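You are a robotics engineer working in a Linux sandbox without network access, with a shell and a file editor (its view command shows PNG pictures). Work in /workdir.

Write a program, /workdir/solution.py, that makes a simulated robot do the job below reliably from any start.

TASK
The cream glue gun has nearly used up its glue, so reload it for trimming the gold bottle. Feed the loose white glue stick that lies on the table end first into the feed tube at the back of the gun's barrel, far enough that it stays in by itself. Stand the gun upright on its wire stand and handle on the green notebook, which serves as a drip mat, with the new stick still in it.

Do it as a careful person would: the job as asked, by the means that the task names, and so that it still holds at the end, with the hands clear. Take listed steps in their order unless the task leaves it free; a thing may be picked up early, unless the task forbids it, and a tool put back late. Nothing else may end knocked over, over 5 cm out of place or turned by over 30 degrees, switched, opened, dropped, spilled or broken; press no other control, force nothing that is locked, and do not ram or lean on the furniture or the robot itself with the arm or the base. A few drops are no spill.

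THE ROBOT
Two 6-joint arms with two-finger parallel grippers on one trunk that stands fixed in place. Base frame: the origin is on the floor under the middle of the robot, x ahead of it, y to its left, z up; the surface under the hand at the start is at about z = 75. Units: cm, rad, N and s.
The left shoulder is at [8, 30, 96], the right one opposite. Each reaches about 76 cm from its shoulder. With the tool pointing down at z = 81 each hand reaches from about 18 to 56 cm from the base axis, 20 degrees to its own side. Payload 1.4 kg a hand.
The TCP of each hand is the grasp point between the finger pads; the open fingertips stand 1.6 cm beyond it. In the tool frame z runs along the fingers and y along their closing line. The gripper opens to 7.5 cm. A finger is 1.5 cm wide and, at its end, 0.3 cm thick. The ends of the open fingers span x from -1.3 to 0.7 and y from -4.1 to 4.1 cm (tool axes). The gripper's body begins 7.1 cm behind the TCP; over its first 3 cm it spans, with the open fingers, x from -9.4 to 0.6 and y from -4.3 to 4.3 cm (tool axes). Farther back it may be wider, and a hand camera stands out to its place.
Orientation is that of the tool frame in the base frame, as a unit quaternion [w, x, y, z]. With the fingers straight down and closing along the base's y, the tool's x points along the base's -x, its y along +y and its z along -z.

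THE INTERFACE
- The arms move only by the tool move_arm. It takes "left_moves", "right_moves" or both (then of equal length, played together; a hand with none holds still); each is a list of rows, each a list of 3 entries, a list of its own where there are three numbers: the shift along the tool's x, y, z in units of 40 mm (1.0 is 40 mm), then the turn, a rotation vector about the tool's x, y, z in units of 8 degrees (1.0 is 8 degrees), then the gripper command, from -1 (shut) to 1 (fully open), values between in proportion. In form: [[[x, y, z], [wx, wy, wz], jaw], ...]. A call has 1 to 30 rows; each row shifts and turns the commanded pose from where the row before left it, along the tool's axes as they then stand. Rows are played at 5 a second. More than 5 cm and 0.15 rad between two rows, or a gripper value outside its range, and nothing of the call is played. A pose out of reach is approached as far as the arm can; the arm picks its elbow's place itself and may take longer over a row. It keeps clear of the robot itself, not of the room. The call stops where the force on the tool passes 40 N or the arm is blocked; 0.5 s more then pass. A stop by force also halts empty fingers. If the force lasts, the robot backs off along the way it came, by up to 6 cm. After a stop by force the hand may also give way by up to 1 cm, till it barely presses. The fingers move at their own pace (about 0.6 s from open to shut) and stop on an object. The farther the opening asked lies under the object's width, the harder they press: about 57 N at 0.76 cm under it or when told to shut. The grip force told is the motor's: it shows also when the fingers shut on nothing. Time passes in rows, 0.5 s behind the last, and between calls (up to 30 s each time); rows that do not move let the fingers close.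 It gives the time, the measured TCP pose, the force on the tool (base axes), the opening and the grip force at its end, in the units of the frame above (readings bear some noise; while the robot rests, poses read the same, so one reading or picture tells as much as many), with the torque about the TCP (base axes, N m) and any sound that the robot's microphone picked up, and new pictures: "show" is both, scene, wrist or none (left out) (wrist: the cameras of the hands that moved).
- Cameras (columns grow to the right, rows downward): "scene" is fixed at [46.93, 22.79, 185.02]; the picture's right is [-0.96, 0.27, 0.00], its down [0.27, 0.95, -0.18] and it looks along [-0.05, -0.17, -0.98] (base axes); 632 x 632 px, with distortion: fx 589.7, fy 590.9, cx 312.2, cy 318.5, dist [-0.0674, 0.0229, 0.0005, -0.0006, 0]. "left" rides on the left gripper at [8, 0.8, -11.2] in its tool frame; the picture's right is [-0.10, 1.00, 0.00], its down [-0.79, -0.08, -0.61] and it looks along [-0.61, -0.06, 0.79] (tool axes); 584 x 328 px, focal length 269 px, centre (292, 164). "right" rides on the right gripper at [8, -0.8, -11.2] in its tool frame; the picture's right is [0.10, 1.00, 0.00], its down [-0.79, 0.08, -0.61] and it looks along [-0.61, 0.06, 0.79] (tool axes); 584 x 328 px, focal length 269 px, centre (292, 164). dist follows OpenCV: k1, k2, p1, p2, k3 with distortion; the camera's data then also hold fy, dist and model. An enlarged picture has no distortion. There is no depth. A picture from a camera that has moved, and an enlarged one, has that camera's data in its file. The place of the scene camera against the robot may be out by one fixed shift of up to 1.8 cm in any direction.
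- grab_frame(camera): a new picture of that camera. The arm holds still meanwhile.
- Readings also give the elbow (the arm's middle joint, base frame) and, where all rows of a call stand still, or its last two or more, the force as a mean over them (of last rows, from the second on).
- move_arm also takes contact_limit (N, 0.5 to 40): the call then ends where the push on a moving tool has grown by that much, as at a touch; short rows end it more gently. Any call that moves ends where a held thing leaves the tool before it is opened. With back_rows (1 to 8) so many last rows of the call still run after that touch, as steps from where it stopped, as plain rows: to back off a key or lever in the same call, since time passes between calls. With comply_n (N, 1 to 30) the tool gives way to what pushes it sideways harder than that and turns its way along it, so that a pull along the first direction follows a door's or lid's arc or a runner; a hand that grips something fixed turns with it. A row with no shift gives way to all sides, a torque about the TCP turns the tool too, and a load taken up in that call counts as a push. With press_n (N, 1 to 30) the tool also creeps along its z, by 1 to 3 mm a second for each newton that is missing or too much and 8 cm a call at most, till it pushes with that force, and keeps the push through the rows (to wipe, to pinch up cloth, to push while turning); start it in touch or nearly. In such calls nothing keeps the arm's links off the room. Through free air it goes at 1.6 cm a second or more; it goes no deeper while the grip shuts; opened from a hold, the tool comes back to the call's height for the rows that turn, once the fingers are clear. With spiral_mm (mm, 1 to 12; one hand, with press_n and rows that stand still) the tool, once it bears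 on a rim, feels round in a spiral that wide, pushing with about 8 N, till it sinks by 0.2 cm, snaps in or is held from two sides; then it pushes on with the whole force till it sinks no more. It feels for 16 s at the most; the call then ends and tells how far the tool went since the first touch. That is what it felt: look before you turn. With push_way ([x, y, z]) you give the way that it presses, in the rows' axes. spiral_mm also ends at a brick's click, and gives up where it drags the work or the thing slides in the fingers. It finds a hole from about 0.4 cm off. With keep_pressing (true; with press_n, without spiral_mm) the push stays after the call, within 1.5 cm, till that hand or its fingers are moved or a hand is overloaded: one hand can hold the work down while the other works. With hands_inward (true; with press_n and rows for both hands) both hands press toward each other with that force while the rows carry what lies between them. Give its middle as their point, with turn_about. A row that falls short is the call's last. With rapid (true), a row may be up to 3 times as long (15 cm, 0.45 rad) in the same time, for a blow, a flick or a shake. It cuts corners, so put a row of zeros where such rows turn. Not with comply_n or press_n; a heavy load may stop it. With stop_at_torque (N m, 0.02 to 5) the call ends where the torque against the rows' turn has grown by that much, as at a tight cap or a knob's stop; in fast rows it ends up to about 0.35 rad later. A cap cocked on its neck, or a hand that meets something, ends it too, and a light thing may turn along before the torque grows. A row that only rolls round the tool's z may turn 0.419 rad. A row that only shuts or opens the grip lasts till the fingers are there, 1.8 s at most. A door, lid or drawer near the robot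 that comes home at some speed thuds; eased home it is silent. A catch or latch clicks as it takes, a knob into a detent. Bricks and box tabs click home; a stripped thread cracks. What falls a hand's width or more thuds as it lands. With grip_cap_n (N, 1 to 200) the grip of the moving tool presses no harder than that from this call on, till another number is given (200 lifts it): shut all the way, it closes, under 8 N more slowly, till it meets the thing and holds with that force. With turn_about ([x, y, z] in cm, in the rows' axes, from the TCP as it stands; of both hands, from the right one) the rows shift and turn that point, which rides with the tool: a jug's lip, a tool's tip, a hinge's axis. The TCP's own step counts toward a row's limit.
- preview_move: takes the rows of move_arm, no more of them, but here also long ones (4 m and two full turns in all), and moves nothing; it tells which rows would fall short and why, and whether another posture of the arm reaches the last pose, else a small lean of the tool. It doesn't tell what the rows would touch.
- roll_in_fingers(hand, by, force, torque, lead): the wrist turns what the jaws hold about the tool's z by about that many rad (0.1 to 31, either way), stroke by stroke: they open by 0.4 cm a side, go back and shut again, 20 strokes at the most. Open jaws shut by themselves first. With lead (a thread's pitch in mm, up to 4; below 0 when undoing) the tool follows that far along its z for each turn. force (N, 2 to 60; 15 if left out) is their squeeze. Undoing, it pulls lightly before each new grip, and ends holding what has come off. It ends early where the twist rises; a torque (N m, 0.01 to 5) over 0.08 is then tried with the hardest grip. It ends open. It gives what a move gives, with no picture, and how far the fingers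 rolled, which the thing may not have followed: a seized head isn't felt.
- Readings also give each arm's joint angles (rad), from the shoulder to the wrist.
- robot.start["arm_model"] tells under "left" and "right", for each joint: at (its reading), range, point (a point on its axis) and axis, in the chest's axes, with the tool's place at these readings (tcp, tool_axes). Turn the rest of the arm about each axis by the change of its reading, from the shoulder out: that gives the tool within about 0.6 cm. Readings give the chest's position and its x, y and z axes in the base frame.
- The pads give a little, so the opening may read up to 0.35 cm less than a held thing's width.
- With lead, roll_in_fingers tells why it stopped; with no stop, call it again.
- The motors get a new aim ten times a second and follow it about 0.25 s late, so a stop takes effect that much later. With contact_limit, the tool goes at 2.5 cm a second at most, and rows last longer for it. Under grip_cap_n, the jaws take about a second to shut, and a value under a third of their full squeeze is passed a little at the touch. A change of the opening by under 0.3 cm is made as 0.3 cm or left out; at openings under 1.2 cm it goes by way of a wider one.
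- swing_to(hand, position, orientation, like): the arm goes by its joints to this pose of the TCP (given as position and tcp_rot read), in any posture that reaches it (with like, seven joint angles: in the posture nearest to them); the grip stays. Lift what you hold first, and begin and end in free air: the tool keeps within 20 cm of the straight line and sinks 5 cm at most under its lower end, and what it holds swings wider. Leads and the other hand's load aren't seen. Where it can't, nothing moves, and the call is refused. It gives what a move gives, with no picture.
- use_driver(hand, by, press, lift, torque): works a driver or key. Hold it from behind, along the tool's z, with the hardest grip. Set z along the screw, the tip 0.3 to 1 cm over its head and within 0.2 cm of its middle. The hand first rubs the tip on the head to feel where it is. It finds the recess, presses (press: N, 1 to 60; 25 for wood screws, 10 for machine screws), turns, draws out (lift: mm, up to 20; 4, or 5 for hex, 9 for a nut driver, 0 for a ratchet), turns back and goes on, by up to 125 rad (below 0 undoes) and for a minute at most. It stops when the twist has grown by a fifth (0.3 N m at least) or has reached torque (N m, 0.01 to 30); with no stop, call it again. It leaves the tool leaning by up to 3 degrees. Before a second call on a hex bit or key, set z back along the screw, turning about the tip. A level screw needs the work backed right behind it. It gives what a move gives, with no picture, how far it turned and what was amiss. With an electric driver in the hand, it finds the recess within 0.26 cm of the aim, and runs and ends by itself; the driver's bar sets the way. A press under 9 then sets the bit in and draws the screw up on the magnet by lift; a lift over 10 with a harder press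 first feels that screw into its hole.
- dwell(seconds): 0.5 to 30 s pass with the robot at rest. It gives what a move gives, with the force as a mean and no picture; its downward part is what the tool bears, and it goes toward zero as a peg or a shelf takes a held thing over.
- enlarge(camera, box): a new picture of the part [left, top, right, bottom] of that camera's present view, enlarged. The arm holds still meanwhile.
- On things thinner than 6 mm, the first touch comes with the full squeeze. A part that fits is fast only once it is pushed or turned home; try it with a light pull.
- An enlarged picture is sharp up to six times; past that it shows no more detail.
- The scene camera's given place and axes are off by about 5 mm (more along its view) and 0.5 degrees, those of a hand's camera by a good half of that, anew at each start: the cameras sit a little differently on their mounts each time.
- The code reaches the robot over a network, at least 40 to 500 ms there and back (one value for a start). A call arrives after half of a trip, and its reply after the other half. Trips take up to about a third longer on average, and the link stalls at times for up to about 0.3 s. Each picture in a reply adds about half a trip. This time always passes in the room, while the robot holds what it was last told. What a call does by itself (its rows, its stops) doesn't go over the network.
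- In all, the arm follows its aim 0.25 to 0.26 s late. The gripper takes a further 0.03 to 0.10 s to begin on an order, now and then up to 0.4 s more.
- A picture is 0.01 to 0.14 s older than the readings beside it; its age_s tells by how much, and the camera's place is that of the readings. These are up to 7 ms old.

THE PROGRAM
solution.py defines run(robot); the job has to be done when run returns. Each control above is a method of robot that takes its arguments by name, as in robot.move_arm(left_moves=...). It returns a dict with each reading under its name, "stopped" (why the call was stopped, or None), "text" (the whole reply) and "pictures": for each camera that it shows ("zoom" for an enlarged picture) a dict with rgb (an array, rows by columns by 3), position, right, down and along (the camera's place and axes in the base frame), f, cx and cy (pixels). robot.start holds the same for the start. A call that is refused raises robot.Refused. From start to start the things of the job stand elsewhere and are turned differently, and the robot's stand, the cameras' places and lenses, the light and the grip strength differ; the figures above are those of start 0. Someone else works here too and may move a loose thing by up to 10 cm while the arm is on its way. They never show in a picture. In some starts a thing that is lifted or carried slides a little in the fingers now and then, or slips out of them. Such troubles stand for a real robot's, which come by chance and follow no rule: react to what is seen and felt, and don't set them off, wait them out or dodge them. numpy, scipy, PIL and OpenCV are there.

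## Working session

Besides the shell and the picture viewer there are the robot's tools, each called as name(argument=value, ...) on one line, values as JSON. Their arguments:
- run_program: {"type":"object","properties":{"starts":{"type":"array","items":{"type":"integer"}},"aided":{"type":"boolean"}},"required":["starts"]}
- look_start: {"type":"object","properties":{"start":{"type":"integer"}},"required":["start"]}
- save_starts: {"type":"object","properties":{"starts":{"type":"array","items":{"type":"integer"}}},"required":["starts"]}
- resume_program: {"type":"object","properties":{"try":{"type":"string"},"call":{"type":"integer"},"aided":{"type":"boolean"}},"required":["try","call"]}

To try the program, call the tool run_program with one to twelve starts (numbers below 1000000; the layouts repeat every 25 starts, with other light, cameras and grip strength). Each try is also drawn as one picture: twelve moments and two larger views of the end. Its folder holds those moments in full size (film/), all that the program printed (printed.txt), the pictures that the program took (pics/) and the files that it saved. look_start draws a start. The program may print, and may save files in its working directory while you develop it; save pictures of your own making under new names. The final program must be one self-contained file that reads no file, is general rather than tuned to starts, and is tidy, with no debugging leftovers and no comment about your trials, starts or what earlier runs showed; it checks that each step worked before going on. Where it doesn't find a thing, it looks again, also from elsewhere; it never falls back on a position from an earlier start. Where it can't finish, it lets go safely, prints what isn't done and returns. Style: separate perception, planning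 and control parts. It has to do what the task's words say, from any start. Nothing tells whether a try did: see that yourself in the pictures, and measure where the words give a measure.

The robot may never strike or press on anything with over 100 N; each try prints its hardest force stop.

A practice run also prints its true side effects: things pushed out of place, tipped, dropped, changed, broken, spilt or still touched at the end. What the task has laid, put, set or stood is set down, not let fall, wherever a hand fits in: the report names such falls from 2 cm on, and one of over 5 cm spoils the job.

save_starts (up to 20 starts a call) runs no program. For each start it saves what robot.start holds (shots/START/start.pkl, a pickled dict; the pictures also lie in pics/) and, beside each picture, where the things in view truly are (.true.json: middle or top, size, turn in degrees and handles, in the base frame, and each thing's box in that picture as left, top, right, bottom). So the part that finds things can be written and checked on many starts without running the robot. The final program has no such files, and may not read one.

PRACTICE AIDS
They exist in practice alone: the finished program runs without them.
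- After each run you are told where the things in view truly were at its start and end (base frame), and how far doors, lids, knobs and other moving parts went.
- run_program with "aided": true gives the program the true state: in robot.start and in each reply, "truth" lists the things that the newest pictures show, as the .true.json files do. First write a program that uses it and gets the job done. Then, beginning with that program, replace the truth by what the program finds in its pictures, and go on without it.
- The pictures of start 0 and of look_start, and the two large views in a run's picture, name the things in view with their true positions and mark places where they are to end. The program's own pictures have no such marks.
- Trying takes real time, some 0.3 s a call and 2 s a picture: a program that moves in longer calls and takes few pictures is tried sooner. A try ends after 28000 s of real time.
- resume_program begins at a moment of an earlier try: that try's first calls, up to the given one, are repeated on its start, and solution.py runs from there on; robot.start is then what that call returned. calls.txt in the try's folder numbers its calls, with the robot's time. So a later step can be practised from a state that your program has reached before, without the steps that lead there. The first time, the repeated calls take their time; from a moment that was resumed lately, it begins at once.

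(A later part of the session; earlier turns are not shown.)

```bash
cd /workdir; wc -l src/*.py; cat src/h_job.py
```

```text
  110 src/a_geometry.py
  147 src/b_shapes.py
  243 src/c_track.py
  184 src/d1_find.py
  148 src/d2_feed.py
   87 src/e_arm.py
  154 src/f_plan.py
  177 src/g_control.py
  483 src/h_job.py
 1733 total
# ======================================================================================
# Control: the work of each hand
# ======================================================================================

def need(result, problem):
    if result is None:
        raise Trouble(problem)
    return result


class StickHand:
    """The hand that feeds the stick."""

    OPENING = 3.0
    FEED_DEPTH = BORE_DEPTH - 0.05
    MOST_PUSH = 28.0
    FLEX = 0.04     # cm a newton by which the arm's links bend, unseen by its readings

    def __init__(self, hand, eyes):
        self.hand, self.eyes = hand, eyes
        self.grasp = None
        self.picked_at = None   # the tool's pose where it took the stick
        self.gauge = None       # set while the hand is at the tube
        self.roll = 0.0         # of the hand round the bore

    @property
    def has_stick(self):
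        return self.hand.holding and self.hand.gap < 1.4

    def check_hold(self):
        if not self.has_stick:
            raise Trouble("the glue stick is not in the fingers")

    def pick(self, gun, obstacles):
        """Take the stick off the table, clear of these parts (in the gun's axes)."""
        for _ in range(4):
            stick = self.eyes.find_stick()
            self.grasp = plan_stick_grasp(self.hand.model, stick, gun, obstacles, self.OPENING)
            if self._straddle(stick):
                self.hand.set_opening(0)
                self.picked_at = self.hand.pose
                if self.has_stick and self.hand.rise(5) and self.has_stick:
                    return
            say('pick failed')
            self.retire()
        raise Trouble("the glue stick could not be picked up")

    def _straddle(self, stick):
        """Bring the open fingers down round the stick's middle; tells whether it still lies there."""
        hand, grasp = self.hand, self.grasp
        hand.opening = self.OPENING
        hand.move(hand.model.in_reach(grasp.tool(stick).shifted(14 * EZ)))
        for height in (5.0, 2.5):
            above = grasp.tool(stick).shifted(EZ * height)
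            hand.move(above)
            hand.settle(above, tolerance=0.3)
            stick = self.eyes.stick_at(stick, hand.side)
            if stick is None:
                return False
        tool = grasp.tool(stick)
        hand.settle(tool.shifted(1.5 * EZ))
        hand.follow([hand.aim.shifted(EZ * (tool.p[2] - 1.3 - hand.aim.p[2]))], 0.8, rest=1)
        stick = self.eyes.stick_at(stick, hand.side)
        if stick is None:
            return False
        aside, along, _ = stick.inverse()(hand.pose(grasp.held.p))
        say('down',aside,along,_)
        return abs(aside) < 0.9 and abs(along) < 0.9

    def line_up(self, gun):
        """Bring the stick in line with the bore, its tip just short of the mouth."""
        hand = self.hand
        gauge = FeedGauge(self.eyes.cameras, hand, gun, self.grasp.held)
        self.roll = plan_feed_roll(hand.model, gauge.tube, gauge.held)
        self.gauge = gauge
        aside = turn(EY * self.roll) @ EZ
        waiting = self._with_tip_at(8 * aside - 3 * EY)
        hand.rise(waiting.p[2] - hand.aim.p[2] - 3)
        hand.move(waiting)
        self.check_hold()
        for away, back in ((4.5, 1.8), (4.0, 2.8), (5.5, 1.0), (3.5, 2.0)):
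            beside_mouth = self._with_tip_at(away * aside - back * EY)
            hand.move(beside_mouth)
            hand.settle(beside_mouth, tolerance=0.4)
            self.check_hold()
            if gauge.measure():
                break
        else:
            raise Trouble("the stick and the feed tube can't be made out together")
        say('tip',gauge.tip,gauge.held(STICK_TIP),gauge.held.R[:,1])
        hand.follow([self._with_tip_at(away * aside - 2.5 * EY) for away in (3, 0)], 1.5)
        hand.stroke(self._with_tip_at(-1.2 * EY), gauge.way)
        for _ in range(7):
            seen = gauge.measure()
            slant = np.linalg.norm(turn_between(hand.pose.R @ gauge.held.R[:, 1], gauge.way))
            say('tip',gauge.tip,slant/DEG)
            if seen and np.linalg.norm(gauge.tip + 0.7 * EY) < 0.35 and slant < 2 * DEG:
                return
            hand.stroke(self._with_tip_at(-0.7 * EY) @ hand.pose.inverse() @ hand.aim, gauge.way)
            self.check_hold()
        raise Trouble("the stick does not line up with the feed tube")

    def _with_tip_at(self, tip):
        return feed_pose(self.gauge.tube, self.gauge.held, self.roll, tip)

    def enter(self):
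        """Dab the tip at the mouth until it is in: the bore leaves only a millimetre of play.

        Gives the aim at which the tip rests in the mouth.
        """
        hand, gauge = self.hand, self.gauge
        gain = np.array([0.6, 1.0, 0.6])
        for _ in range(25):
            point, way = gauge.held(STICK_TIP), gauge.way
            hand.stroke(hand.trimmed(gauge.tube.R @ (gain * (0.1 * EY - gauge.tip)), point, way), way)
            self.check_hold()
            gain = np.full(3, 0.45)
            aside, deep, up = gauge.tip
            say('dab',gauge.tip)
            if np.hypot(aside, up) > 0.1 or deep < -0.05:
                continue
            resting = hand.aim
            hand.press(resting, 3.5 * way, point)
            seen = gauge.measure()
            aside, deep, up = gauge.tip
            say('entered?',gauge.tip,tdepth())
            if seen and deep > 0.03 and np.hypot(aside, up) < (0.22 if deep > 0.17 else 0.11):
                return resting
            hand.follow([resting.shifted(-1.5 * way)], 0.8)
            hand.stroke(resting.shifted(-0.8 * way), way)
            gauge.measure()
            gain[1] = 1.0
        raise Trouble("the stick does not enter the feed tube")

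    def push(self, resting, holder):
        """Push the stick down the bore, no harder than it takes, with the gun held against it."""
        hand, gauge = self.hand, self.gauge
        point, way = gauge.held(STICK_TIP), gauge.way
        start = hand.pose(point)

        def lean(force):
            aim = resting.shifted(way * ((hand.pose(point) - start) @ way))
            hand.press(aim, force * way, point, holder.bracing(-force * way))

        force = force_when_seen = 4.0
        limit, depth = self.MOST_PUSH, gauge.tip[1]
        for _ in range(40):
            lean(force)
            progress = gauge.tip[1] - self.FLEX * (force - force_when_seen) - depth
            depth += progress
            if depth > 2.6 and progress > 0.1 and gauge.measure(with_stick=False):
                force_when_seen, depth = force, gauge.tip[1]
            say('push',force,progress,depth,'true',tdepth(),gauge.tip)
            if progress > 0.3 and depth > 1.5:
                limit = min(force + 4, self.MOST_PUSH)
            missing = self.FEED_DEPTH - depth
            home = missing < 0.15 or (missing < 0.35 and progress < 0.08)
            if home or force >= limit or not self.has_stick:
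                break
            force += np.clip(5 * (min(0.6 * missing + 0.05, 0.8) - progress), -3, 2)
        for share in (0.35, 0.0):
            lean(share * force)
        if depth < 1.0:
            raise Trouble("the stick does not go down the feed tube")

    def leave_stick(self):
        """Open the fingers and draw them off the stick sideways."""
        hand = self.hand
        hand.set_opening(self.OPENING)
        clear = hand.aim.shifted(-4 * hand.aim.R[:, 2])
        hand.follow([clear], 1.0)
        hand.move(clear.shifted(-4 * clear.R[:, 2] - 7 * self.gauge.way))

    def regrip(self, depth):
        """Take the stick, which is this deep in the tube, 4 cm behind the mouth. Gives the aim there."""
        hand, gauge = self.hand, self.gauge
        free_end = STICK_HALF - gauge.held.inverse()(self.grasp.held.p)[1]
        gauge.held = gauge.held @ Pose(EY * (depth + 4 - free_end))
        for away in (4, 0):
            grip = self._with_tip_at(EY * depth)
            grip = grip.shifted(-away * grip.R[:, 2])
            hand.move(grip, 1.5)
            hand.settle(grip)
        gauge.measure(with_stick=False)
        hand.settle(self._with_tip_at(EY * depth))
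        hand.set_opening(0)
        self.check_hold()
        gauge.measure(with_stick=False)
        gauge.held = gauge.held @ Pose(EY * (depth - gauge.tip[1]))
        return hand.aim

    def retire(self):
        """Lay the stick back if it is still held, and take the hand out of the way."""
        hand = self.hand
        if hand.holding:
            if self.gauge is not None:
                hand.follow([hand.pose.shifted(-5 * self.gauge.way)], 1.0)
            for height, step in ((14, 2.5), (2, 2.0), (-1, 0.6)):
                if hand.pose.p[2] > self.picked_at.p[2] + height - 4:
                    hand.move(hand.model.in_reach(self.picked_at.shifted(EZ * height)), step)
        self.gauge = None
        if hand.opening == 0:
            hand.set_opening(self.OPENING)
        hand.park()


class GunHand:
    """A hand that holds and carries the gun."""

    CARRY_HEIGHT = 22.0     # lifts the cord clear of what it lies on

    def __init__(self, hand, eyes):
        self.hand, self.eyes = hand, eyes
        self.grip = None
        self.gun = None         # as the scene camera last saw it
        self.seen_from = None   # the tool's pose at that time
        self.resting = None     # the aim at which the hand just holds the gun on the ground
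        self.places = []        # while the gun is lifted: where it can be put down

    def check_hold(self):
        if not self.hand.holding:
            raise Trouble("the glue gun has slipped out of the fingers")

    def tool_for(self, gun):
        """The tool's pose that puts the held gun there."""
        hold = self.grip.tool.p
        return self.seen_from.turned(turn_vector(gun.R @ self.gun.R.T)).shifted(gun(hold) - self.gun(hold))

    def sight(self, ground=None):
        """See how the gun lies in the hand; tells whether it showed. `ground` is the height that it rests at."""
        now, then = self.hand.pose, self.seen_from
        expected = self.gun.turned(turn_vector(now.R @ then.R.T), self.gun(self.grip.tool.p)).shifted(now.p - then.p)
        if ground is not None:
            expected = expected.shifted(EZ * (ground - underside(expected)))
        seen = self.eyes.held_gun(expected, self.grip)
        self.gun, self.seen_from = seen or expected, now
        return seen is not None

    def take(self, gun, grip):
        """Grip the gun where it rests, without lifting it."""
        hand, hold = self.hand, grip.tool.p
        felt = ahead = gun      # in the frame of the hand's readings
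        swing = plan_gun_swing(hand.model, gun, grip)
        self.gun, self.grip = gun, grip

        def tool(back):
            return (felt @ grip.tool).turned(EZ * swing).shifted(back * gun.R @ grip.way_in)

        hand.opening = grip.opening
        hand.rise(TABLE_Z + 19 - hand.pose.p[2])
        hand.move(hand.model.in_reach(tool(12).shifted(5 * EZ)))
        for back, reach, trust in ((12, 3.0, 1.0), (7, 1.0, 0.6)):
            short_of_it = hand.model.in_reach(tool(back))
            hand.move(short_of_it)
            hand.settle(short_of_it, tolerance=0.4)
            ahead = need(self.eyes.gun_ahead(hand.side, ahead, reach), "the glue gun is not where it was")
            felt = felt.shifted(trust * (ahead(hold) - felt(hold)))
            swing = plan_gun_swing(hand.model, felt, grip)
        hand.move(tool(0), 1.5)
        hand.settle(tool(0))
        self.seen_from = hand.pose
        if not self.sight(underside(gun)) or self.gun.distance(gun) > 1.5:
            raise Trouble("the glue gun is not where it was")
        hand.set_opening(grip.width + 0.9)
        hand.set_opening(0)
        say('gripped',hand.gap)
        if abs(hand.gap - grip.width) > 0.6:
            raise Trouble("the fingers did not shut squarely on the gun")
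        self.gun = gun.turned(EZ * swing, gun(hold))
        self.straighten(underside(gun))

    def straighten(self, ground):
        """Turn the hand until the gun rests squarely on the ground, which has this height."""
        for turns_left in (3, 2, 1, 0):
            seen = self.sight(ground)
            settled = at_rest(self.gun, ground)
            if not seen or not turns_left or self.gun.angle(settled) < 3 * DEG:
                break
            self.hand.nudge(self.tool_for(settled))
        self.resting = self.hand.aim

    def bracing(self, force):
        """This hand and its aim for holding against a push; the table takes a part of it."""
        return self.hand, self.hand.pressing(self.resting, 0.6 * force * [1, 1, 0])

    def lift(self):
        """Take the gun off the ground, and make sure that the grip is as good as it was."""
        gap = self.hand.gap
        self.places = [at_rest(self.gun, underside(self.gun))]
        self.hand.rise(9, 2.0)
        say('lifted',gap,self.hand.gap,gt())
        self.check_hold()
        if self.hand.gap < gap - 0.4:
            raise Trouble("the glue gun has slid in the fingers")

    def carry_to(self, place):
        """Bring the lifted gun over this place, the higher the farther it has to go and turn."""
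        hand, tool = self.hand, self.tool_for(place)
        self.places[1:] = [place]
        height = min(self.CARRY_HEIGHT, 7 + np.linalg.norm((tool.p - hand.pose.p)[:2]) + 7 * tool.angle(hand.pose))
        top = Pose([*hand.aim.p[:2], tool.p[2] + height], hand.aim.R)
        for pose in (top, tool.shifted(EZ * height), tool.shifted(EZ * 9)):
            hand.move(hand.model.in_reach(pose), 2.0)
            self.check_hold()
        self._hover(place)

    def _hover(self, place):
        """Hold the gun squarely a little over its place, however it hangs in the fingers."""
        goal = place.shifted(3.5 * EZ)
        for _ in range(4):
            seen = self.sight()
            offset = np.linalg.norm(self.gun(FEET) - goal(FEET), axis=1).max()
            if seen and self.gun.angle(goal) < 3 * DEG and offset < 0.8:
                return
            self.hand.settle(self.tool_for(goal), tolerance=0.3, tries=3)
            self.check_hold()

    def lower(self, place):
        """Let the gun down until what is under it bears it."""
        hand = self.hand
        goal = tool = self.tool_for(place)
        for _ in range(20):
            height = hand.pose.p[2]
            hand.nudge(Pose([*goal.p[:2], height - 0.7], goal.R))
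            self.check_hold()
            touches = height - hand.pose.p[2] < 0.3
            say('lower',hand.pose.p-tool.p,hand.push,gt())
            if touches and hand.push[2] < -2.5 and goal is not tool:
                break
            goal = hand.pose if touches else tool
        if abs(hand.pose.p[2] - tool.p[2]) > 3.5:
            raise Trouble("the gun did not come to rest at the height of its place")
        self.straighten(underside(place))

    def shift_to(self, place):
        self.lift()
        self.carry_to(place)
        self.lower(place)
        self.places = []

    def let_go(self):
        """Take the strain off the resting gun, open the fingers and draw them off it."""
        hand = self.hand
        self.places = []
        if hand.holding:
            hand.press(hand.pose, -1.5 * EZ)
            hand.set_opening(hand.gap + 0.6)
        elif hand.opening == 0:
            hand.rise(3, 1.2)
        hand.set_opening(self.grip.opening)
        if hand.pose.p[2] < TABLE_Z + 16:
            hand.move(hand.model.in_reach(hand.aim.shifted(self.gun.R @ self.grip.way_out)), 1.2)
        self.grip = None
        hand.park()

    def retire(self):
        """Put the gun on the nearest known place if it is lifted, and take the hand out of the way."""
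        if self.grip is None:
            return
        if self.hand.holding and self.places:
            place = min(self.places, key=self.hand.pose.distance)
            with suppress(Trouble):
                self.carry_to(place)
                self.lower(place)
        self.let_go()


# ======================================================================================
# The job
# ======================================================================================

class Job:
    """Looks how things stand, does what is still missing, and looks again."""

    ROUNDS = 16
    FIRM_DEPTH = 3.3

    def __init__(self, robot):
        self.failures = (Trouble, robot.Refused)
        left, right = Hand(robot, "left"), Hand(robot, "right")
        self.eyes = Eyes(Cameras(robot, [left, right]))
        self.holder, self.helper = GunHand(left, self.eyes), GunHand(right, self.eyes)
        self.feeder = StickHand(right, self.eyes)
        self.found_at = None    # where the gun was at first
        self.depth = None       # of the new stick in the tube, once it is there
        self.stood_at = None    # where the gun was let go on the notebook

    def run(self):
        for _ in range(self.ROUNDS):
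            try:
                if self.work():
                    print(f"Done: the stick is {self.depth:.1f} cm deep in the gun, which stands on the notebook.")
                    return
            except self.failures as trouble:
                print(f"Trouble: {trouble}.")
                for worker in (self.helper, self.feeder, self.holder):
                    with suppress(*self.failures):
                        worker.retire()
        print("Not done:", "the gun was not seen to stand on the notebook." if self.depth else
              "the stick is not in the gun, and the gun is not on the notebook.")

    def work(self):
        """One round; tells whether it found nothing left to do."""
        eyes = self.eyes
        gun = (self.stood_at and eyes.gun_at(self.stood_at)) or eyes.find_gun()
        self.found_at, self.stood_at = self.found_at or gun, None
        if not stands(gun):
            self.right_gun(gun)
            return False
        self.depth = self.depth and eyes.stick_depth(gun)
        if self.depth:
            book = eyes.find_book()
            if room_on_book(book, gun(GUN_HOLD)) > 0 and gun.p[2] < book.p[2] - 0.5:
                gun = need(eyes.gun_at(gun.shifted(EZ * BOOK_HEIGHT)), "the glue gun is not where it was")
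            say('final',room_on_book(book, gun(FEET)),room_on_book(book, gun(NOZZLE)))
            if room_on_book(book, gun(FEET)) > 0.3:
                return True
            self.holder.take(gun, TOP_GRIP)
        else:
            self.load(gun)
        self.stand_gun()
        return False

    def right_gun(self, gun):
        """Stand the fallen gun up, or lay it where that can be done."""
        arm, other_arm = self.holder.hand.model, self.helper.hand.model
        taker, grip, place = plan_righting(arm, other_arm, gun, self.eyes.find_free_spots(gun, self.found_at))
        say('righting',taker is arm,grip.tool.p,grip.tool.R[:,2],place.p,place.yaw/DEG,place.tilt/DEG)
        worker = self.holder if taker is arm else self.helper
        worker.take(gun, grip)
        worker.shift_to(place)
        worker.let_go()

    def load(self, gun):
        """Feed the stick into the standing gun, which the other hand holds against the push."""
        holder, feeder = self.holder, self.feeder
        if gun.inverse()(self.eyes.find_stick().p)[1] > -3:     # the holding hand would be in the way
            feeder.pick(gun, GUN)
            feeder.hand.park()
            holder.take(gun, TOP_GRIP)
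        else:
            holder.take(gun, TOP_GRIP)
            feeder.pick(holder.gun, GUN + [TOP_GRIP.hand])
        if ease_of_feeding(feeder.hand.model, holder.gun) < 0.15:
            spots = self.eyes.find_free_spots(gun, self.found_at)
            holder.shift_to(plan_feed_place(holder.hand.model, feeder.hand.model, gun, spots))
        feeder.line_up(holder.gun)
        for push in range(3):
            feeder.push(feeder.regrip(self.depth) if push else feeder.enter(), holder)
            feeder.leave_stick()
            holder.sight(gun.p[2])
            self.depth = self.eyes.stick_depth(holder.gun)
            if need(self.depth, "the stick did not stay in the feed tube") > self.FIRM_DEPTH:
                break
        feeder.retire()

    def stand_gun(self):
        """Carry the held gun to the notebook, and let go once it stands well on it."""
        holder, eyes = self.holder, self.eyes
        book = eyes.find_book()
        stand = plan_stand(holder.hand.model, book, holder.gun.yaw)
        holder.lift()
        for least_room in (0.8, 0.8, 0.5, 0.4):
            say('stand',stand.p,stand.yaw/DEG,room_on_book(book,stand(FEET)),room_on_book(book,stand(NOZZLE)))
            holder.carry_to(stand)
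            if self.fits(stand, eyes.book_at(book), least_room):
                holder.lower(stand)
                if self.fits(holder.gun, eyes.book_at(book), least_room):
                    holder.let_go()
                    self.stood_at = Pose.level(*holder.gun.p[:2], book.p[2], holder.gun.yaw)
                    return
            book = eyes.find_book()
            stand = plan_stand(holder.hand.model, book, holder.gun.yaw)
        raise Trouble("the gun does not come to stand squarely on the notebook")

    @staticmethod
    def fits(gun, book, least_room):
        return (book is not None and gun.tilt < 7 * DEG and room_on_book(book, gun(FEET)) > least_room
                and room_on_book(book, gun(NOZZLE)) > 8 * (least_room - 0.8))


def run(robot):
    Job(robot).run()
```

```bash
cd /workdir; cat src/d2_feed.py
```

```text
class FeedGauge:
    """Measures the held stick against the feed tube, with the scene camera and the hand's camera.

    Each camera sees the tube's collar and the stick at once, so neither's true place need be known.
    """

    def __init__(self, cameras, hand, gun, held):
        self.cameras, self.hand = cameras, hand
        self.gun = gun                  # as the scene camera has it
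        self.held = held                # the stick in the tool's axes
        self.skew = Pose([0, 0, 0])     # takes the hand's readings to the scene camera's frame
        self.locked = False

    @property
    def tube(self):
        """The tube's mouth, in the frame of the hand's readings."""
        return self.skew.inverse() @ self.gun @ TUBE

    @property
    def way(self):
        return self.tube.R[:, 1]

    @property
    def tip(self):
        """The stick's tip now, in the tube's axes: aside, deep, up."""
        return (self.tube.inverse() @ self.hand.pose @ self.held)(STICK_TIP)

    def measure(self, with_stick=True):
        """Takes new pictures; tells whether they showed the collar and, if asked for, the stick."""
        scene = self.cameras.close_up("scene", self.gun(MOUTH), 5)
        landmarks = self.tube([EY, -5 * EY, -13.5 * EZ])
        wrist = self.cameras.close_up(self.hand.side, landmarks, 1.5 if self.locked else 3)
        self.locked = any(self._fit_tube(scene, wrist, search)
                          and (not with_stick or self._fit_stick(scene, wrist.moved(self.skew), search))
                          for search in ((False, True) if self.locked else (True,)))
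        return self.locked

    def _fit_tube(self, scene, wrist, search):
        gun = gun_from_above(scene, self.gun, 3.0 if search else 1.2).pose
        collar = fit_outline([COLLAR], gun, [scene], [0.3, 0.3, 0, 0, 0, 0], (0.8, 0.4, 0.2))
        seen = gun_from_hand(wrist, self.skew.inverse() @ collar.pose, 3.5 if search else 1.0, collar.pose)
        near_collar = fit_outline([COLLAR], seen.pose, [wrist], [0.1] * 3 + [0] * 3, (0.2, 0.12))
        say('gauge',search,[round(q,2) for q in(seen.quality(),collar.quality(), near_collar.quality())])
        if min(seen.quality(), collar.quality(), near_collar.quality()) < 0.5:
            return False
        self.gun, self.skew = collar.pose, collar.pose @ near_collar.pose.inverse()
        return True

    def _fit_stick(self, scene, wrist, search):
        tool = self.skew @ self.hand.pose
        stick = tool @ self.held
        if search:
            stick = slide_outline(STICK, stick, wrist, steps_along(stick.R.T, [0.6, 2.0, 0.8], 0.12), 0.12)
            stick = fit_outline(STICK, stick, [wrist], [0.3, 0.3, 0.3, 0.07, 0, 0.03], (0.3, 0.2)).pose
        sight = unit(stick(STICK_TIP) - wrist.pose.p)
        stick = slide_outline(STICK, stick, scene, steps_along([sight], [1.2 if search else 0.3], 0.06), 0.06)
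        tip_shows = (self.gun.inverse()(stick(STICK_TIP)) - MOUTH) @ BORE < -0.4
        freedom = [0.3, 0.3 * tip_shows, 0.3, 0.07, 0, 0.07]
        fit = fit_outline(STICK, stick, [scene, wrist], freedom, (0.25, 0.2, 0.15), STICK_TIP)
        say('gauge stick',search,fit.quality(0), fit.quality(1))
        if min(fit.quality(0), fit.quality(1)) < 0.35:
            return False
        self.held = tool.inverse() @ fit.pose
        return True


class Eyes:
    """Finds the things of the job, and looks again where one does not show."""

    def __init__(self, cameras):
        self.cameras = cameras
        self.gun_shape = GUN

    def _search(self, name, guesses, confirm):
        for camera in self.cameras.viewpoints():
            for guess in guesses(self.cameras.whole(camera)):
                pose = confirm(guess, camera)
                if pose is not None:
                    return pose
        raise Trouble(f"the {name} is nowhere to be seen")

    def find_gun(self):
        def ranked(picture):
            fits = [gun_from_above(picture, guess, parts=self.gun_shape)
                    for posture in (STANDING, *FALLEN) for guess in gun_guesses(picture, posture)]
            return [fit.pose for fit in sorted(fits, key=Fit.quality, reverse=True)[:2]]

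        return self._search("glue gun", ranked, self.gun_at)

    def find_stick(self):
        return self._search("glue stick", stick_guesses, self.stick_at)

    def find_book(self):
        return self._search("notebook", book_guesses, self.book_at)

    def find_free_spots(self, gun, near):
        """Spots on the table for the gun, at most a hand's width from this place."""
        spots = np.array([*near(GUN_HOLD)[:2], TABLE_Z]) + steps_along([EX, EY], [10, 10], 5)
        return barest(self.cameras.whole("scene"), spots, gun, self.gun_shape)

    def gun_at(self, expected, camera="scene"):
        """The gun at rest, if it is about there."""
        picture = self.cameras.close_up(camera, expected(GUN_ENDS), 4)
        fit = gun_from_above(picture, expected, 2.0, 8 * DEG, parts=self.gun_shape)
        say('gun_at',fit.quality(),fit.quality(part=0))
        return fit.pose if fit.quality() > 0.35 and fit.quality(part=GUN.index(COLLAR)) > 0.4 else None

    def stick_at(self, expected, camera="scene"):
        """The lying stick, if it is about there."""
        near = camera != "scene"
        picture = self.cameras.close_up(camera, expected([STICK_TIP, -STICK_TIP]), 3.5)
        fit = lying_stick(picture, expected, 3.0 if near else 1.0, 1.0 if near else 0.0)
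        say('stick_at',camera,fit.quality(),fit.pose.p,fit.pose.yaw/DEG)
        return fit.pose if fit.quality() > 0.55 and is_plain_rod(picture, fit.pose) else None

    def book_at(self, expected, camera="scene"):
        """The notebook, if it is about there."""
        picture = self.cameras.close_up(camera, expected(BOOK[0].points), 3)
        fit = lying_book(picture, expected)
        say('book_at',fit.quality(),fit.pose.p,fit.pose.yaw/DEG,green_match(picture, fit.pose))
        return fit.pose if fit.quality() > 0.2 and green_match(picture, fit.pose) > 0.93 else None

    def gun_ahead(self, side, expected, reach):
        """The gun as the hand that comes to take it sees it."""
        picture = self.cameras.close_up(side, expected([MOUTH + EZ, NOZZLE, *FEET]), 3)
        fit = gun_from_hand(picture, expected, reach)
        say('gun_ahead',fit.quality(),fit.pose(GUN_HOLD)-expected(GUN_HOLD),turn_vector(fit.pose.R@expected.R.T)/DEG)
        return fit.pose if fit.quality() > 0.3 else None

    def held_gun(self, expected, grip):
        """The gun in the hand, from above."""
        picture = self.cameras.close_up("scene", expected(GUN_ENDS), 6)
        parts = self.gun_shape + [grip.hand]
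        fit = gun_from_above(picture, expected, 3.0, 0, 3.9 * DEG, parts)
        if fit.quality() < 0.6:
            fit = gun_from_above(picture, expected, 4.0, 8 * DEG, 12.1 * DEG, parts)
        say('held_gun',fit.quality(),fit.pose([0,2.33,6.4]),fit.pose.yaw/DEG,fit.pose.tilt/DEG,fit.pose.R[2,:2]/DEG,gt())
        return fit.pose if fit.quality() > 0.42 else None

    def stick_depth(self, gun):
        """How deep the stick sits in the gun, if it does; from now on the gun is looked for like that."""
        picture = self.cameras.close_up("scene", (gun @ TUBE)([[0, 0, 0], -2 * STICK_TIP]), 3)
        gun = fit_outline([COLLAR], gun, [picture], [0.3, 0.3, 0, 0, 0, 0], (0.4, 0.2)).pose
        depth = depth_in_tube(picture, gun)
        self.gun_shape = GUN if depth is None else GUN + [fed_stick(depth)]
        return depth
```

```bash
cd /workdir; cat src/a_geometry.py src/b_shapes.py src/d1_find.py
```

```text
"""Reload the glue gun and stand it on the notebook.

The left hand holds the standing gun, while the right one picks up the loose stick and feeds it
in under the eyes of two cameras. The left hand then lifts the gun and stands it on the notebook.
Units are cm, rad and N. Parts: geometry, shapes, perception, planning, control, the job.
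"""
from contextlib import suppress
from copy import copy
from dataclasses import dataclass
from itertools import product

import cv2
import numpy as np
from scipy import ndimage
from scipy.spatial import ConvexHull
from scipy.spatial.transform import Rotation

TABLE_Z = 75.0
DEG = np.pi / 180
EX, EY, EZ = np.eye(3)


class Trouble(Exception):
    """A step of the job did not work."""


# ======================================================================================
# Geometry
# ======================================================================================

def unit(v):
    v = np.asarray(v, float)
    return v / np.linalg.norm(v, axis=-1, keepdims=True)


def turn(vector):
    """The rotation matrix of a rotation vector."""
    return cv2.Rodrigues(np.asarray(vector, float))[0]


def turn_vector(matrix):
    return Rotation.from_matrix(matrix).as_rotvec()


def turn_between(a, b):
    """The smallest rotation vector that takes direction a to direction b."""
    axis = np.cross(a, b)
    size = np.linalg.norm(axis)
    return axis / size * np.arctan2(size, a @ b) if size > 1e-9 else np.zeros(3)


def axes_from(z, x):
    """Right-handed axes with this z, and with x as near to the given one as can be."""
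    z = unit(z)
    x = unit(x - z * (z @ x))
    return np.column_stack([x, np.cross(z, x), z])


def wrapped(angle, period=2 * np.pi):
    return (angle + period / 2) % period - period / 2


class Pose:
    """A place p and axes R (as columns)."""

    def __init__(self, p, R=np.eye(3)):
        self.p = np.array(p, float)
        self.R = np.array(R, float)

    @classmethod
    def level(cls, x, y, z, yaw):
        return cls([x, y, z], turn(EZ * yaw))

    def __call__(self, points):
        return np.asarray(points, float) @ self.R.T + self.p

    def __matmul__(self, other):
        return Pose(self(other.p), self.R @ other.R)

    def inverse(self):
        return Pose(-self.R.T @ self.p, self.R.T)

    def shifted(self, shift):
        return Pose(self.p + shift, self.R)

    def turned(self, vector, about=None):
        about = self.p if about is None else about
        rotation = turn(vector)
        return Pose(about + rotation @ (self.p - about), rotation @ self.R)

    def toward(self, other, share):
        return Pose(self.p + share * (other.p - self.p),
                    turn(share * turn_vector(other.R @ self.R.T)) @ self.R)

    def distance(self, other):
        return np.linalg.norm(self.p - other.p)

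    def angle(self, other):
        return np.linalg.norm(turn_vector(other.R @ self.R.T))

    @property
    def yaw(self):
        """How far the y axis is turned about the vertical."""
        return np.arctan2(-self.R[0, 1], self.R[1, 1])

    @property
    def tilt(self):
        return np.arccos(np.clip(self.R[2, 2], -1, 1))


# ======================================================================================
# Shapes of the things of the job
# ======================================================================================

class Part:
    """A convex piece of a thing, all of one colour. One without a colour only hides others."""

    def __init__(self, colour, points):
        hull = ConvexHull(np.vstack(points))
        self.colour = colour
        self.points = hull.points[hull.vertices]
        self.faces = np.unique(hull.equations.round(4), axis=0)

    def hides(self, eye, points, grown=0.0):
        """For each point, whether this part lies on the way from the eye to it."""
        normals, offsets = self.faces[:, :3], self.faces[:, 3] - grown
        height = normals @ eye + offsets
        slope = (points - eye) @ normals.T
        crossing = -height / np.where(np.abs(slope) < 1e-9, 1e-9, slope)
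        enters = np.where(slope < -1e-9, crossing, 0.0).max(axis=1)
        leaves = np.where(slope >= -1e-9, crossing, 1.0).min(axis=1)
        return enters < np.minimum(leaves, 1.0)

    def clearance(self, points):
        """A lower bound on the distance of the nearest of these points."""
        return (points @ self.faces[:, :3].T + self.faces[:, 3]).max(axis=1).min()


def ring(centre, axis, radius, count=32):
    angles = np.arange(count) * 2 * np.pi / count
    return centre + radius * (np.outer(np.cos(angles), EX)
                              + np.outer(np.sin(angles), np.cross(EX, unit(axis))))


def rib(top_y, top_z, low_y, low_z, half_width, squareness):
    """A rounded cross-section of the gun's housing between two points of its profile."""
    angles = np.arange(24) * np.pi / 12
    across, up = (np.sign(v) * np.abs(v) ** squareness for v in (np.cos(angles), np.sin(angles)))
    top, low = np.array([0, top_y, top_z]), np.array([0, low_y, low_z])
    return (top + low) / 2 + np.outer(across, EX * half_width) + np.outer(up, (top - low) / 2)


# The gun's own axes, as it stands: y toward the nozzle, z up, the origin under the tube's mouth.
TUBE = Pose([0.0, 0.0, 11.96], turn(-31 * DEG * EX))      # at the mouth, with y down the bore
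MOUTH, BORE = TUBE.p, TUBE.R[:, 1]
BORE_DEPTH = 4.0
NOZZLE = MOUTH + 16.6 * BORE
GUN_HOLD = np.array([0.0, 4.6, 9.0])      # on the barrel, clear of trigger, switch and stand
GUN_ENDS = np.array([[0.0, -9.6, 0.8], MOUTH, NOZZLE])
FEET = np.array([[-2.7, 8.75, 0], [2.7, 8.75, 0], [-1.0, -5.6, 0], [1.0, -5.6, 0]])
COLLAR = Part("black", [ring(MOUTH, BORE, 1.01), ring(MOUTH + 0.48 * BORE, turn(0.17 * EX) @ BORE, 1.05)])
BARREL = Part("cream", [rib(*section, 0.51) for section in (
    (0.85, 12.5, 0.05, 10.85, 1.07), (2.05, 13.06, 0.45, 9.65, 1.67), (4.8, 11.25, 2.8, 7.95, 1.8),
    (8.0, 9.9, 5.7, 6.2, 1.62), (11.25, 7.9, 8.75, 3.95, 1.5), (12.5, 6.2, 10.4, 2.85, 1.42),
    (12.9, 5.35, 11.8, 3.55, 1.08))])
HANDLE = Part("cream", [rib(*section, 0.42) for section in (
    (-7.95, 2.5, -5.65, 0.15, 1.14), (-7.8, 2.97, -5.15, 0.17, 1.48), (-4.27, 6.6, -2.0, 3.3, 1.53),
    (1.35, 10.9, 3.25, 7.8, 1.5))])
NOZZLE_SLEEVE = Part("black", [ring(MOUTH + 14.65 * BORE, BORE, 0.9), ring(MOUTH + 16.1 * BORE, BORE, 0.45)])
CORD_SLEEVE = Part("black", [ring([0, -7.5, 1.15], [0, 1, 0.2], 0.5), ring([0, -9.6, 0.75], [0, 1, 0.2], 0.36)])
TRIGGER = Part("black", [(x, y, z) for x in (-0.6, 0.6)
                         for y, z in ((-1.2, 3.9), (0, 2.8), (1.5, 2.2), (2.7, 2.15), (3.2, 6.6), (1.5, 6.2))])
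STAND_BAR = Part("black", [(x, y, z) for x in (-2.5, 2.5) for y in (8.65, 8.85) for z in (0.02, 0.22)])
GUN = [COLLAR, BARREL, HANDLE, NOZZLE_SLEEVE, CORD_SLEEVE, TRIGGER, STAND_BAR]

# How the gun can rest on level ground, with its middle over the origin.
STANDING = Pose([0, -2.4, 0])
FALLEN = [Pose([6 * side, -2.4, 2.2], turn(0.02 * EX) @ turn(-93 * DEG * side * EY)) for side in (1, -1)]


def stands(gun):
    return gun.tilt < 45 * DEG


def underside(gun):
    """The height of the gun's lowest point."""
    return min(gun(part.points)[:, 2].min() for part in GUN)


def at_rest(gun, ground):
    """The gun as it would settle on ground of this height."""
    posture = max([STANDING, *FALLEN], key=lambda pose: pose.R[2] @ gun.R[2])
    return Pose.level(*(gun @ posture.inverse()).p[:2], ground, gun.yaw) @ posture


# The stick's own axes: y along it, toward the end that goes in first.
STICK_HALF, STICK_RADIUS = 5.0, 0.55
STICK_TIP = EY * STICK_HALF
STICK = [Part("white", [ring(end * STICK_TIP, EY, STICK_RADIUS) for end in (-1, 1)])]


def fed_stick(depth):
    """What stands out of the gun of a stick that is fed in so far, in the gun's axes."""
    return Part(None, [ring(MOUTH + s * BORE, BORE, STICK_RADIUS) for s in (0, depth - 2 * STICK_HALF)])


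# The notebook's own axes: y along it, the origin in the middle of its cover.
BOOK_HALF = np.array([7.3, 10.5])
BOOK_HEIGHT = 1.3
BOOK = [Part("green", [(x * BOOK_HALF[0], y * BOOK_HALF[1], z) for x in (-1, 1) for y in (-1, 1) for z in (-0.1, 0)])]


def gripper_points(opening):
    """Points on the fingers and the body of a gripper, in the tool's axes."""
    half = opening / 2
    edges = [np.linspace([tip, side * (half + 0.4), 1.6], [root, side * (half + 2.2), -7.0], 7)
             for side in (-1, 1) for tip, root in ((0.7, 0.0), (-1.3, -7.5))]
    body = [(x, y, z) for x in np.linspace(-9.4, 0.6, 6) for y in np.linspace(-4.5, 4.5, 5) for z in (-7.1, -10, -13)]
    return np.vstack([*edges, body])


CAMERA_POINTS = np.array([(x, y, z) for x in (3, 6, 10) for y in (-2.5, 0, 2.5) for z in (-13, -10)])
WRIST_POINTS = np.array([(x, y, -21) for x in (-10, 0) for y in (-3.5, 3.5)])


@dataclass
class GunGrip:
    """A way to hold the gun, in the gun's axes."""

    tool: Pose
    width: float            # of what the fingers shut on
    opening: float          # of the fingers as they come and go
    way_in: np.ndarray      # points to where the hand comes from
    way_out: np.ndarray     # takes the open fingers off the gun
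    most_swing: float       # how far askew the hand may come; the gun turns by that as it is gripped

    @property
    def hand(self):
        return Part(None, [self.tool(gripper_points(self.width)), self.tool(WRIST_POINTS)])


# From over the nozzle of the standing gun, with a finger on either side of the barrel.
TOP_GRIP = GunGrip(Pose(GUN_HOLD, axes_from([0, -np.sin(65 * DEG), -np.cos(65 * DEG)], EY)), 3.45, 7.5,
                   np.array([0, 1, 0.25]), np.array([0, 2.7, 9.3]), 30 * DEG)

# The bare stretches of barrel and handle, with y toward their free ends, and how thick they are.
BARE_BARREL = TUBE @ Pose([0, 9.6, 0.2]), 4.8
BARE_HANDLE = Pose([0, -4.5, 3.5], turn(-135 * DEG * EX)), 3.9


def side_grip(gun, stretch, lean, roll):
    """Across a stretch of the fallen gun from above, leaning toward its free end and rolled round it."""
    (middle, width), side = stretch, np.sign(gun.R[2, 0])
    tool = middle @ Pose(0.6 * side * EX, turn(-side * roll * EY) @ turn(side * lean * EZ) @ axes_from(-side * EX, EY))
    return GunGrip(tool, width, width + 2, -tool.R[:, 2], -7 * tool.R[:, 2], 8 * DEG)


# ======================================================================================
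# Perception: finding the things of the job
# ======================================================================================

WORK_AREA = np.array([[24.0, -60.0], [88.0, 62.0]])


class Colours:
    """How much each pixel looks like wood, something pale, something dark, or the green cover."""

    def __init__(self, picture):
        tone = tones(cv2.GaussianBlur(picture.rgb.astype(np.float32), (0, 0), 0.7))
        brown = (tone[..., 1] < -0.2) & (tone[..., 2] < tone[..., 1] - 0.12)
        off = tone - np.median(tone[brown] if brown.mean() > 0.02 else tone.reshape(-1, 3), axis=0)
        self.green = greenness(tone)
        self.wood = ramp(off[..., 1], 0.25, 0.15) * brown
        self.dark = ramp(off[..., 0], -0.1, -0.45)
        self.pale = (ramp(off[..., 1], 0.1, 0.25) * ramp(off[..., 2], 0.25, 0.45) * ramp(off[..., 0], -0.1, 0.15)
                     * (1 - self.green))


def sweep(picture, marks, turns, cell, count):
    """The `count` best places and turns on the table for a pattern of marks.

    A mark is a colour map, points of the thing, and a weight for that colour being found there.
    """
    pad = int(np.ceil(max(np.abs(points).max() for _, points, _ in marks) * 1.5 / cell))
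    xs, ys = (np.arange(low - pad * cell, high + pad * cell, cell) for low, high in WORK_AREA.T)
    ground = np.stack([*np.meshgrid(xs, ys, indexing="ij"), np.full((len(xs), len(ys)), TABLE_Z)], axis=-1)
    rows, columns = len(xs) - 2 * pad, len(ys) - 2 * pad
    scores = np.zeros((len(turns), rows, columns), np.float32)
    for image, points, weight in marks:
        levels = np.floor(points[:, 2])
        for level in np.unique(levels):
            layer = points[levels == level]
            plan = sample(image.astype(np.float32), picture.project(ground + EZ * layer[:, 2].mean()), outside=0)
            plan *= weight / len(points)
            for score, angle in zip(scores, turns):
                for i, j in np.round(layer @ turn(EZ * angle).T[:, :2] / cell).astype(int) + pad:
                    score += plan[i:i + rows, j:j + columns]
    best = scores.max(axis=0)
    found = []
    for _ in range(count):
        i, j = np.unravel_index(best.argmax(), best.shape)
        found.append(Pose.level(xs[i + pad], ys[j + pad], TABLE_Z, turns[scores[:, i, j].argmax()]))
        best[max(i - pad // 2, 0):i + pad // 2, max(j - pad // 2, 0):j + pad // 2] = -np.inf
    return found


def beside(distance, *lines):
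    """Points so far to either side of these rows of points."""
    return np.vstack([line + side * distance * unit(np.cross(line[-1] - line[0], EZ))
                      for line in lines for side in (-1, 1)])


def gun_guesses(picture, posture):
    colours = Colours(picture)
    limbs = posture(MOUTH + np.outer(np.arange(2, 14, 1.5), BORE)), posture(np.linspace([0, -6, 2], [0, -2.5, 5.3], 4))
    black_bits = posture([part.points.mean(axis=0) for part in (COLLAR, NOZZLE_SLEEVE, CORD_SLEEVE)])
    marks = [(colours.pale, beside(0.8, *limbs), 1.3), (colours.pale, beside(3.3, *limbs), -1.0),
             (ndimage.maximum_filter(colours.dark, 5), black_bits, 0.6)]
    return [place @ posture for place in sweep(picture, marks, np.arange(0, 360, 5) * DEG, 0.4, 3)]


def stick_guesses(picture):
    colours = Colours(picture)
    spine = np.outer(np.linspace(-4.4, 4.4, 9), EY) + EZ * STICK_RADIUS
    past_ends = np.outer([-6.6, -5.9, 5.9, 6.6], EY) + EZ * STICK_RADIUS
    marks = [(colours.pale, spine, 1.2), (colours.pale, beside(1.2, spine), -1.0), (colours.pale, past_ends, -0.6)]
    return [pose.shifted(EZ * STICK_RADIUS) for pose in sweep(picture, marks, np.arange(0, 180, 5) * DEG, 0.3, 4)]


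def book_guesses(picture):
    colours = Colours(picture)
    grid = steps_along([EX, EY], [1, 1], 1 / 4)
    rim = grid[np.abs(grid).max(axis=1) > 0.99]
    cover, border = (grid * [*(BOOK_HALF - 0.6), 0], rim * [*(BOOK_HALF + 0.8), 0])
    marks = [(colours.green - 2 * colours.wood, cover + EZ * BOOK_HEIGHT, 1.0),
             (colours.green - 0.1 * colours.wood, border + EZ * BOOK_HEIGHT, -1.5)]
    return [pose.shifted(EZ * BOOK_HEIGHT) for pose in sweep(picture, marks, np.arange(0, 180, 4) * DEG, 0.5, 1)]


def gun_from_above(picture, expected, reach=1.5, swing=0.0, lean=0.0, parts=GUN):
    """The gun in a picture from above: up to `reach` cm aside, `swing` rad turned, `lean` rad tilted.

    It may look a little larger or smaller than expected, but is given at the expected height.
    """
    freedom = np.sqrt(np.square([[2, 2, 1.5], [lean, lean, 0.2]]) @ expected.R ** 2).ravel()
    fits = []
    for twist in steps_along(turn(EZ * expected.yaw).T, [lean, lean, swing], 8 * DEG):
        pose = expected.turned(twist, expected(GUN_HOLD))
        pose = slide_outline(parts, pose, picture, steps_along([EX, EY], [reach, reach], 0.35), 0.35)
        fits.append(fit_outline(parts, pose, [picture], freedom, (1, 0.7, 0.5, 0.25), GUN_HOLD))
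    fit = max(fits, key=Fit.quality)
    sight = fit.pose(GUN_HOLD) - picture.pose.p
    fit.pose = fit.pose.shifted(sight / sight[2] * (expected(GUN_HOLD) - fit.pose(GUN_HOLD))[2])
    return fit


def gun_from_hand(picture, expected, reach, prior=None):
    """The gun in the picture of a hand's camera, whose axes may be some degrees off."""
    fits = []
    for shift in steps_along([picture.pose.R[:, 2]], [0.6 * reach], 1.5):
        across = steps_along(picture.pose.R.T[:2], [reach, reach], 0.25)
        pose = slide_outline(GUN, expected.shifted(shift), picture, across, 0.25)
        fits.append(fit_outline(GUN, pose, [picture], [2] * 3 + [0.06] * 3, (1, 0.7, 0.5, 0.25), GUN_HOLD,
                                prior or expected))
    return max(fits, key=Fit.quality)


def lying_stick(picture, expected, reach=0.8, play=0.0):
    """The stick on the table, up to `reach` cm aside; `play` is how far the camera's height may be off."""
    shifts = steps_along([EX, EY], [reach, reach], 0.15)
    pose = slide_outline(STICK, expected, picture, shifts, 0.2)
    return fit_outline(STICK, pose, [picture], [1, 1, play, 0.04 * play, 0, 0.2], (0.9, 0.9, 0.6, 0.4, 0.25))


def lying_book(picture, expected):
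    return fit_outline(BOOK, expected, [picture], [0.5, 0.5, 0, 0, 0, 0.05], (1.2, 0.8, 0.5))


def is_plain_rod(picture, stick):
    """Whether what lies there is pale and smooth all along, and ends where the stick would."""
    spine = np.outer(np.linspace(-4.3, 4.3, 60), EY)
    pixels = picture.project(stick(np.array([spine + EX * x for x in (-0.3, 0, 0.3)])))
    roughness = np.median(np.abs(np.diff(tones(sample(picture.rgb, pixels))[..., 0], axis=1)))
    pale = Colours(picture).pale.astype(np.float32)
    beyond = sample(pale, picture.project(stick(np.outer([-6, 6], EY))))
    say('rod',roughness*100,sample(pale, pixels).mean(),beyond)
    return roughness < 0.035 and sample(pale, pixels).mean() > 0.6 and beyond.min() < 0.5


def depth_in_tube(picture, gun):
    """How deep the stick sits in the gun, going by how far it stands out; None if it is not there.

    It shows as a band of one hue that differs from what lies on either side.
    """
    tube = gun @ TUBE
    lengths = np.arange(1.0, 2 * STICK_HALF, 0.05)
    blurred = cv2.GaussianBlur(picture.rgb.astype(np.float32), (0, 0), 0.08 * picture.scale(tube.p))
    hues = tones(blurred) * np.float32([0.25, 1, 1])
    across = unit(np.cross(tube.R[:, 1], tube.p - picture.pose.p))

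    def apart(a, b):
        return np.linalg.norm(a - b, axis=1)

    bands = []
    for aside, slant in product((-0.15, 0, 0.15), np.arange(-0.1, 0.11, 0.02)):
        spine = tube(np.outer(-lengths, EY)) + np.outer(aside + slant * lengths, across)
        left, *inner, right = (sample(hues, picture.project(spine + x * across)) for x in (-0.8, -0.3, 0, 0.3, 0.8))
        own = np.median(inner, axis=0)
        contrast = np.minimum(apart(left, inner[0]), apart(right, inner[2])) - 0.5 * apart(inner[0], inner[2])
        bands.append(ramp(contrast, 0.02, 0.07) * ramp(apart(own, np.median(own[lengths < 4], axis=0)), 0.3, 0.15))
    band = max(bands, key=np.sum)
    end_face = 0.2      # the band seems longer by what shows of it
    depth = 2 * STICK_HALF + end_face - lengths[np.cumsum(band - 0.5).argmax()]
    say('stick_depth',band[lengths < 5.5].mean(),depth,tdepth())
    return depth if band[lengths < 5.5].mean() > 0.5 else None


def barest(picture, spots, gun, parts):
    """Those of these spots that have the least round them but wood and the gun itself."""
    wood = Colours(picture).wood.astype(np.float32)

    def clutter(spot):
        points = spot + steps_along([EX, EY], [13, 13], 1)
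        own = np.any([part.hides(gun.inverse()(picture.pose.p), gun.inverse()(points), 1.0) for part in parts], axis=0)
        return np.mean(~own & (sample(wood, picture.project(points)) < 0.5))

    shares = np.array([clutter(spot) for spot in spots])
    return spots[shares < shares.min() + 0.03]


def green_match(picture, book):
    """Near 1 where the cover's green fills this outline, as far as it shows, and lies nowhere round it."""
    colours = Colours(picture)
    spots = steps_along([EX, EY], BOOK_HALF + 3, 0.4)
    room = (BOOK_HALF - np.abs(spots[:, :2])).min(axis=1)
    green, wood = (sample(image.astype(np.float32), picture.project(book(spots)), outside=0)
                   for image in (colours.green, colours.wood))
    right = green[room > 0].sum()
    return right / (right + green[room < -0.8].sum() + wood[room > 0.8].sum() + 10)
```

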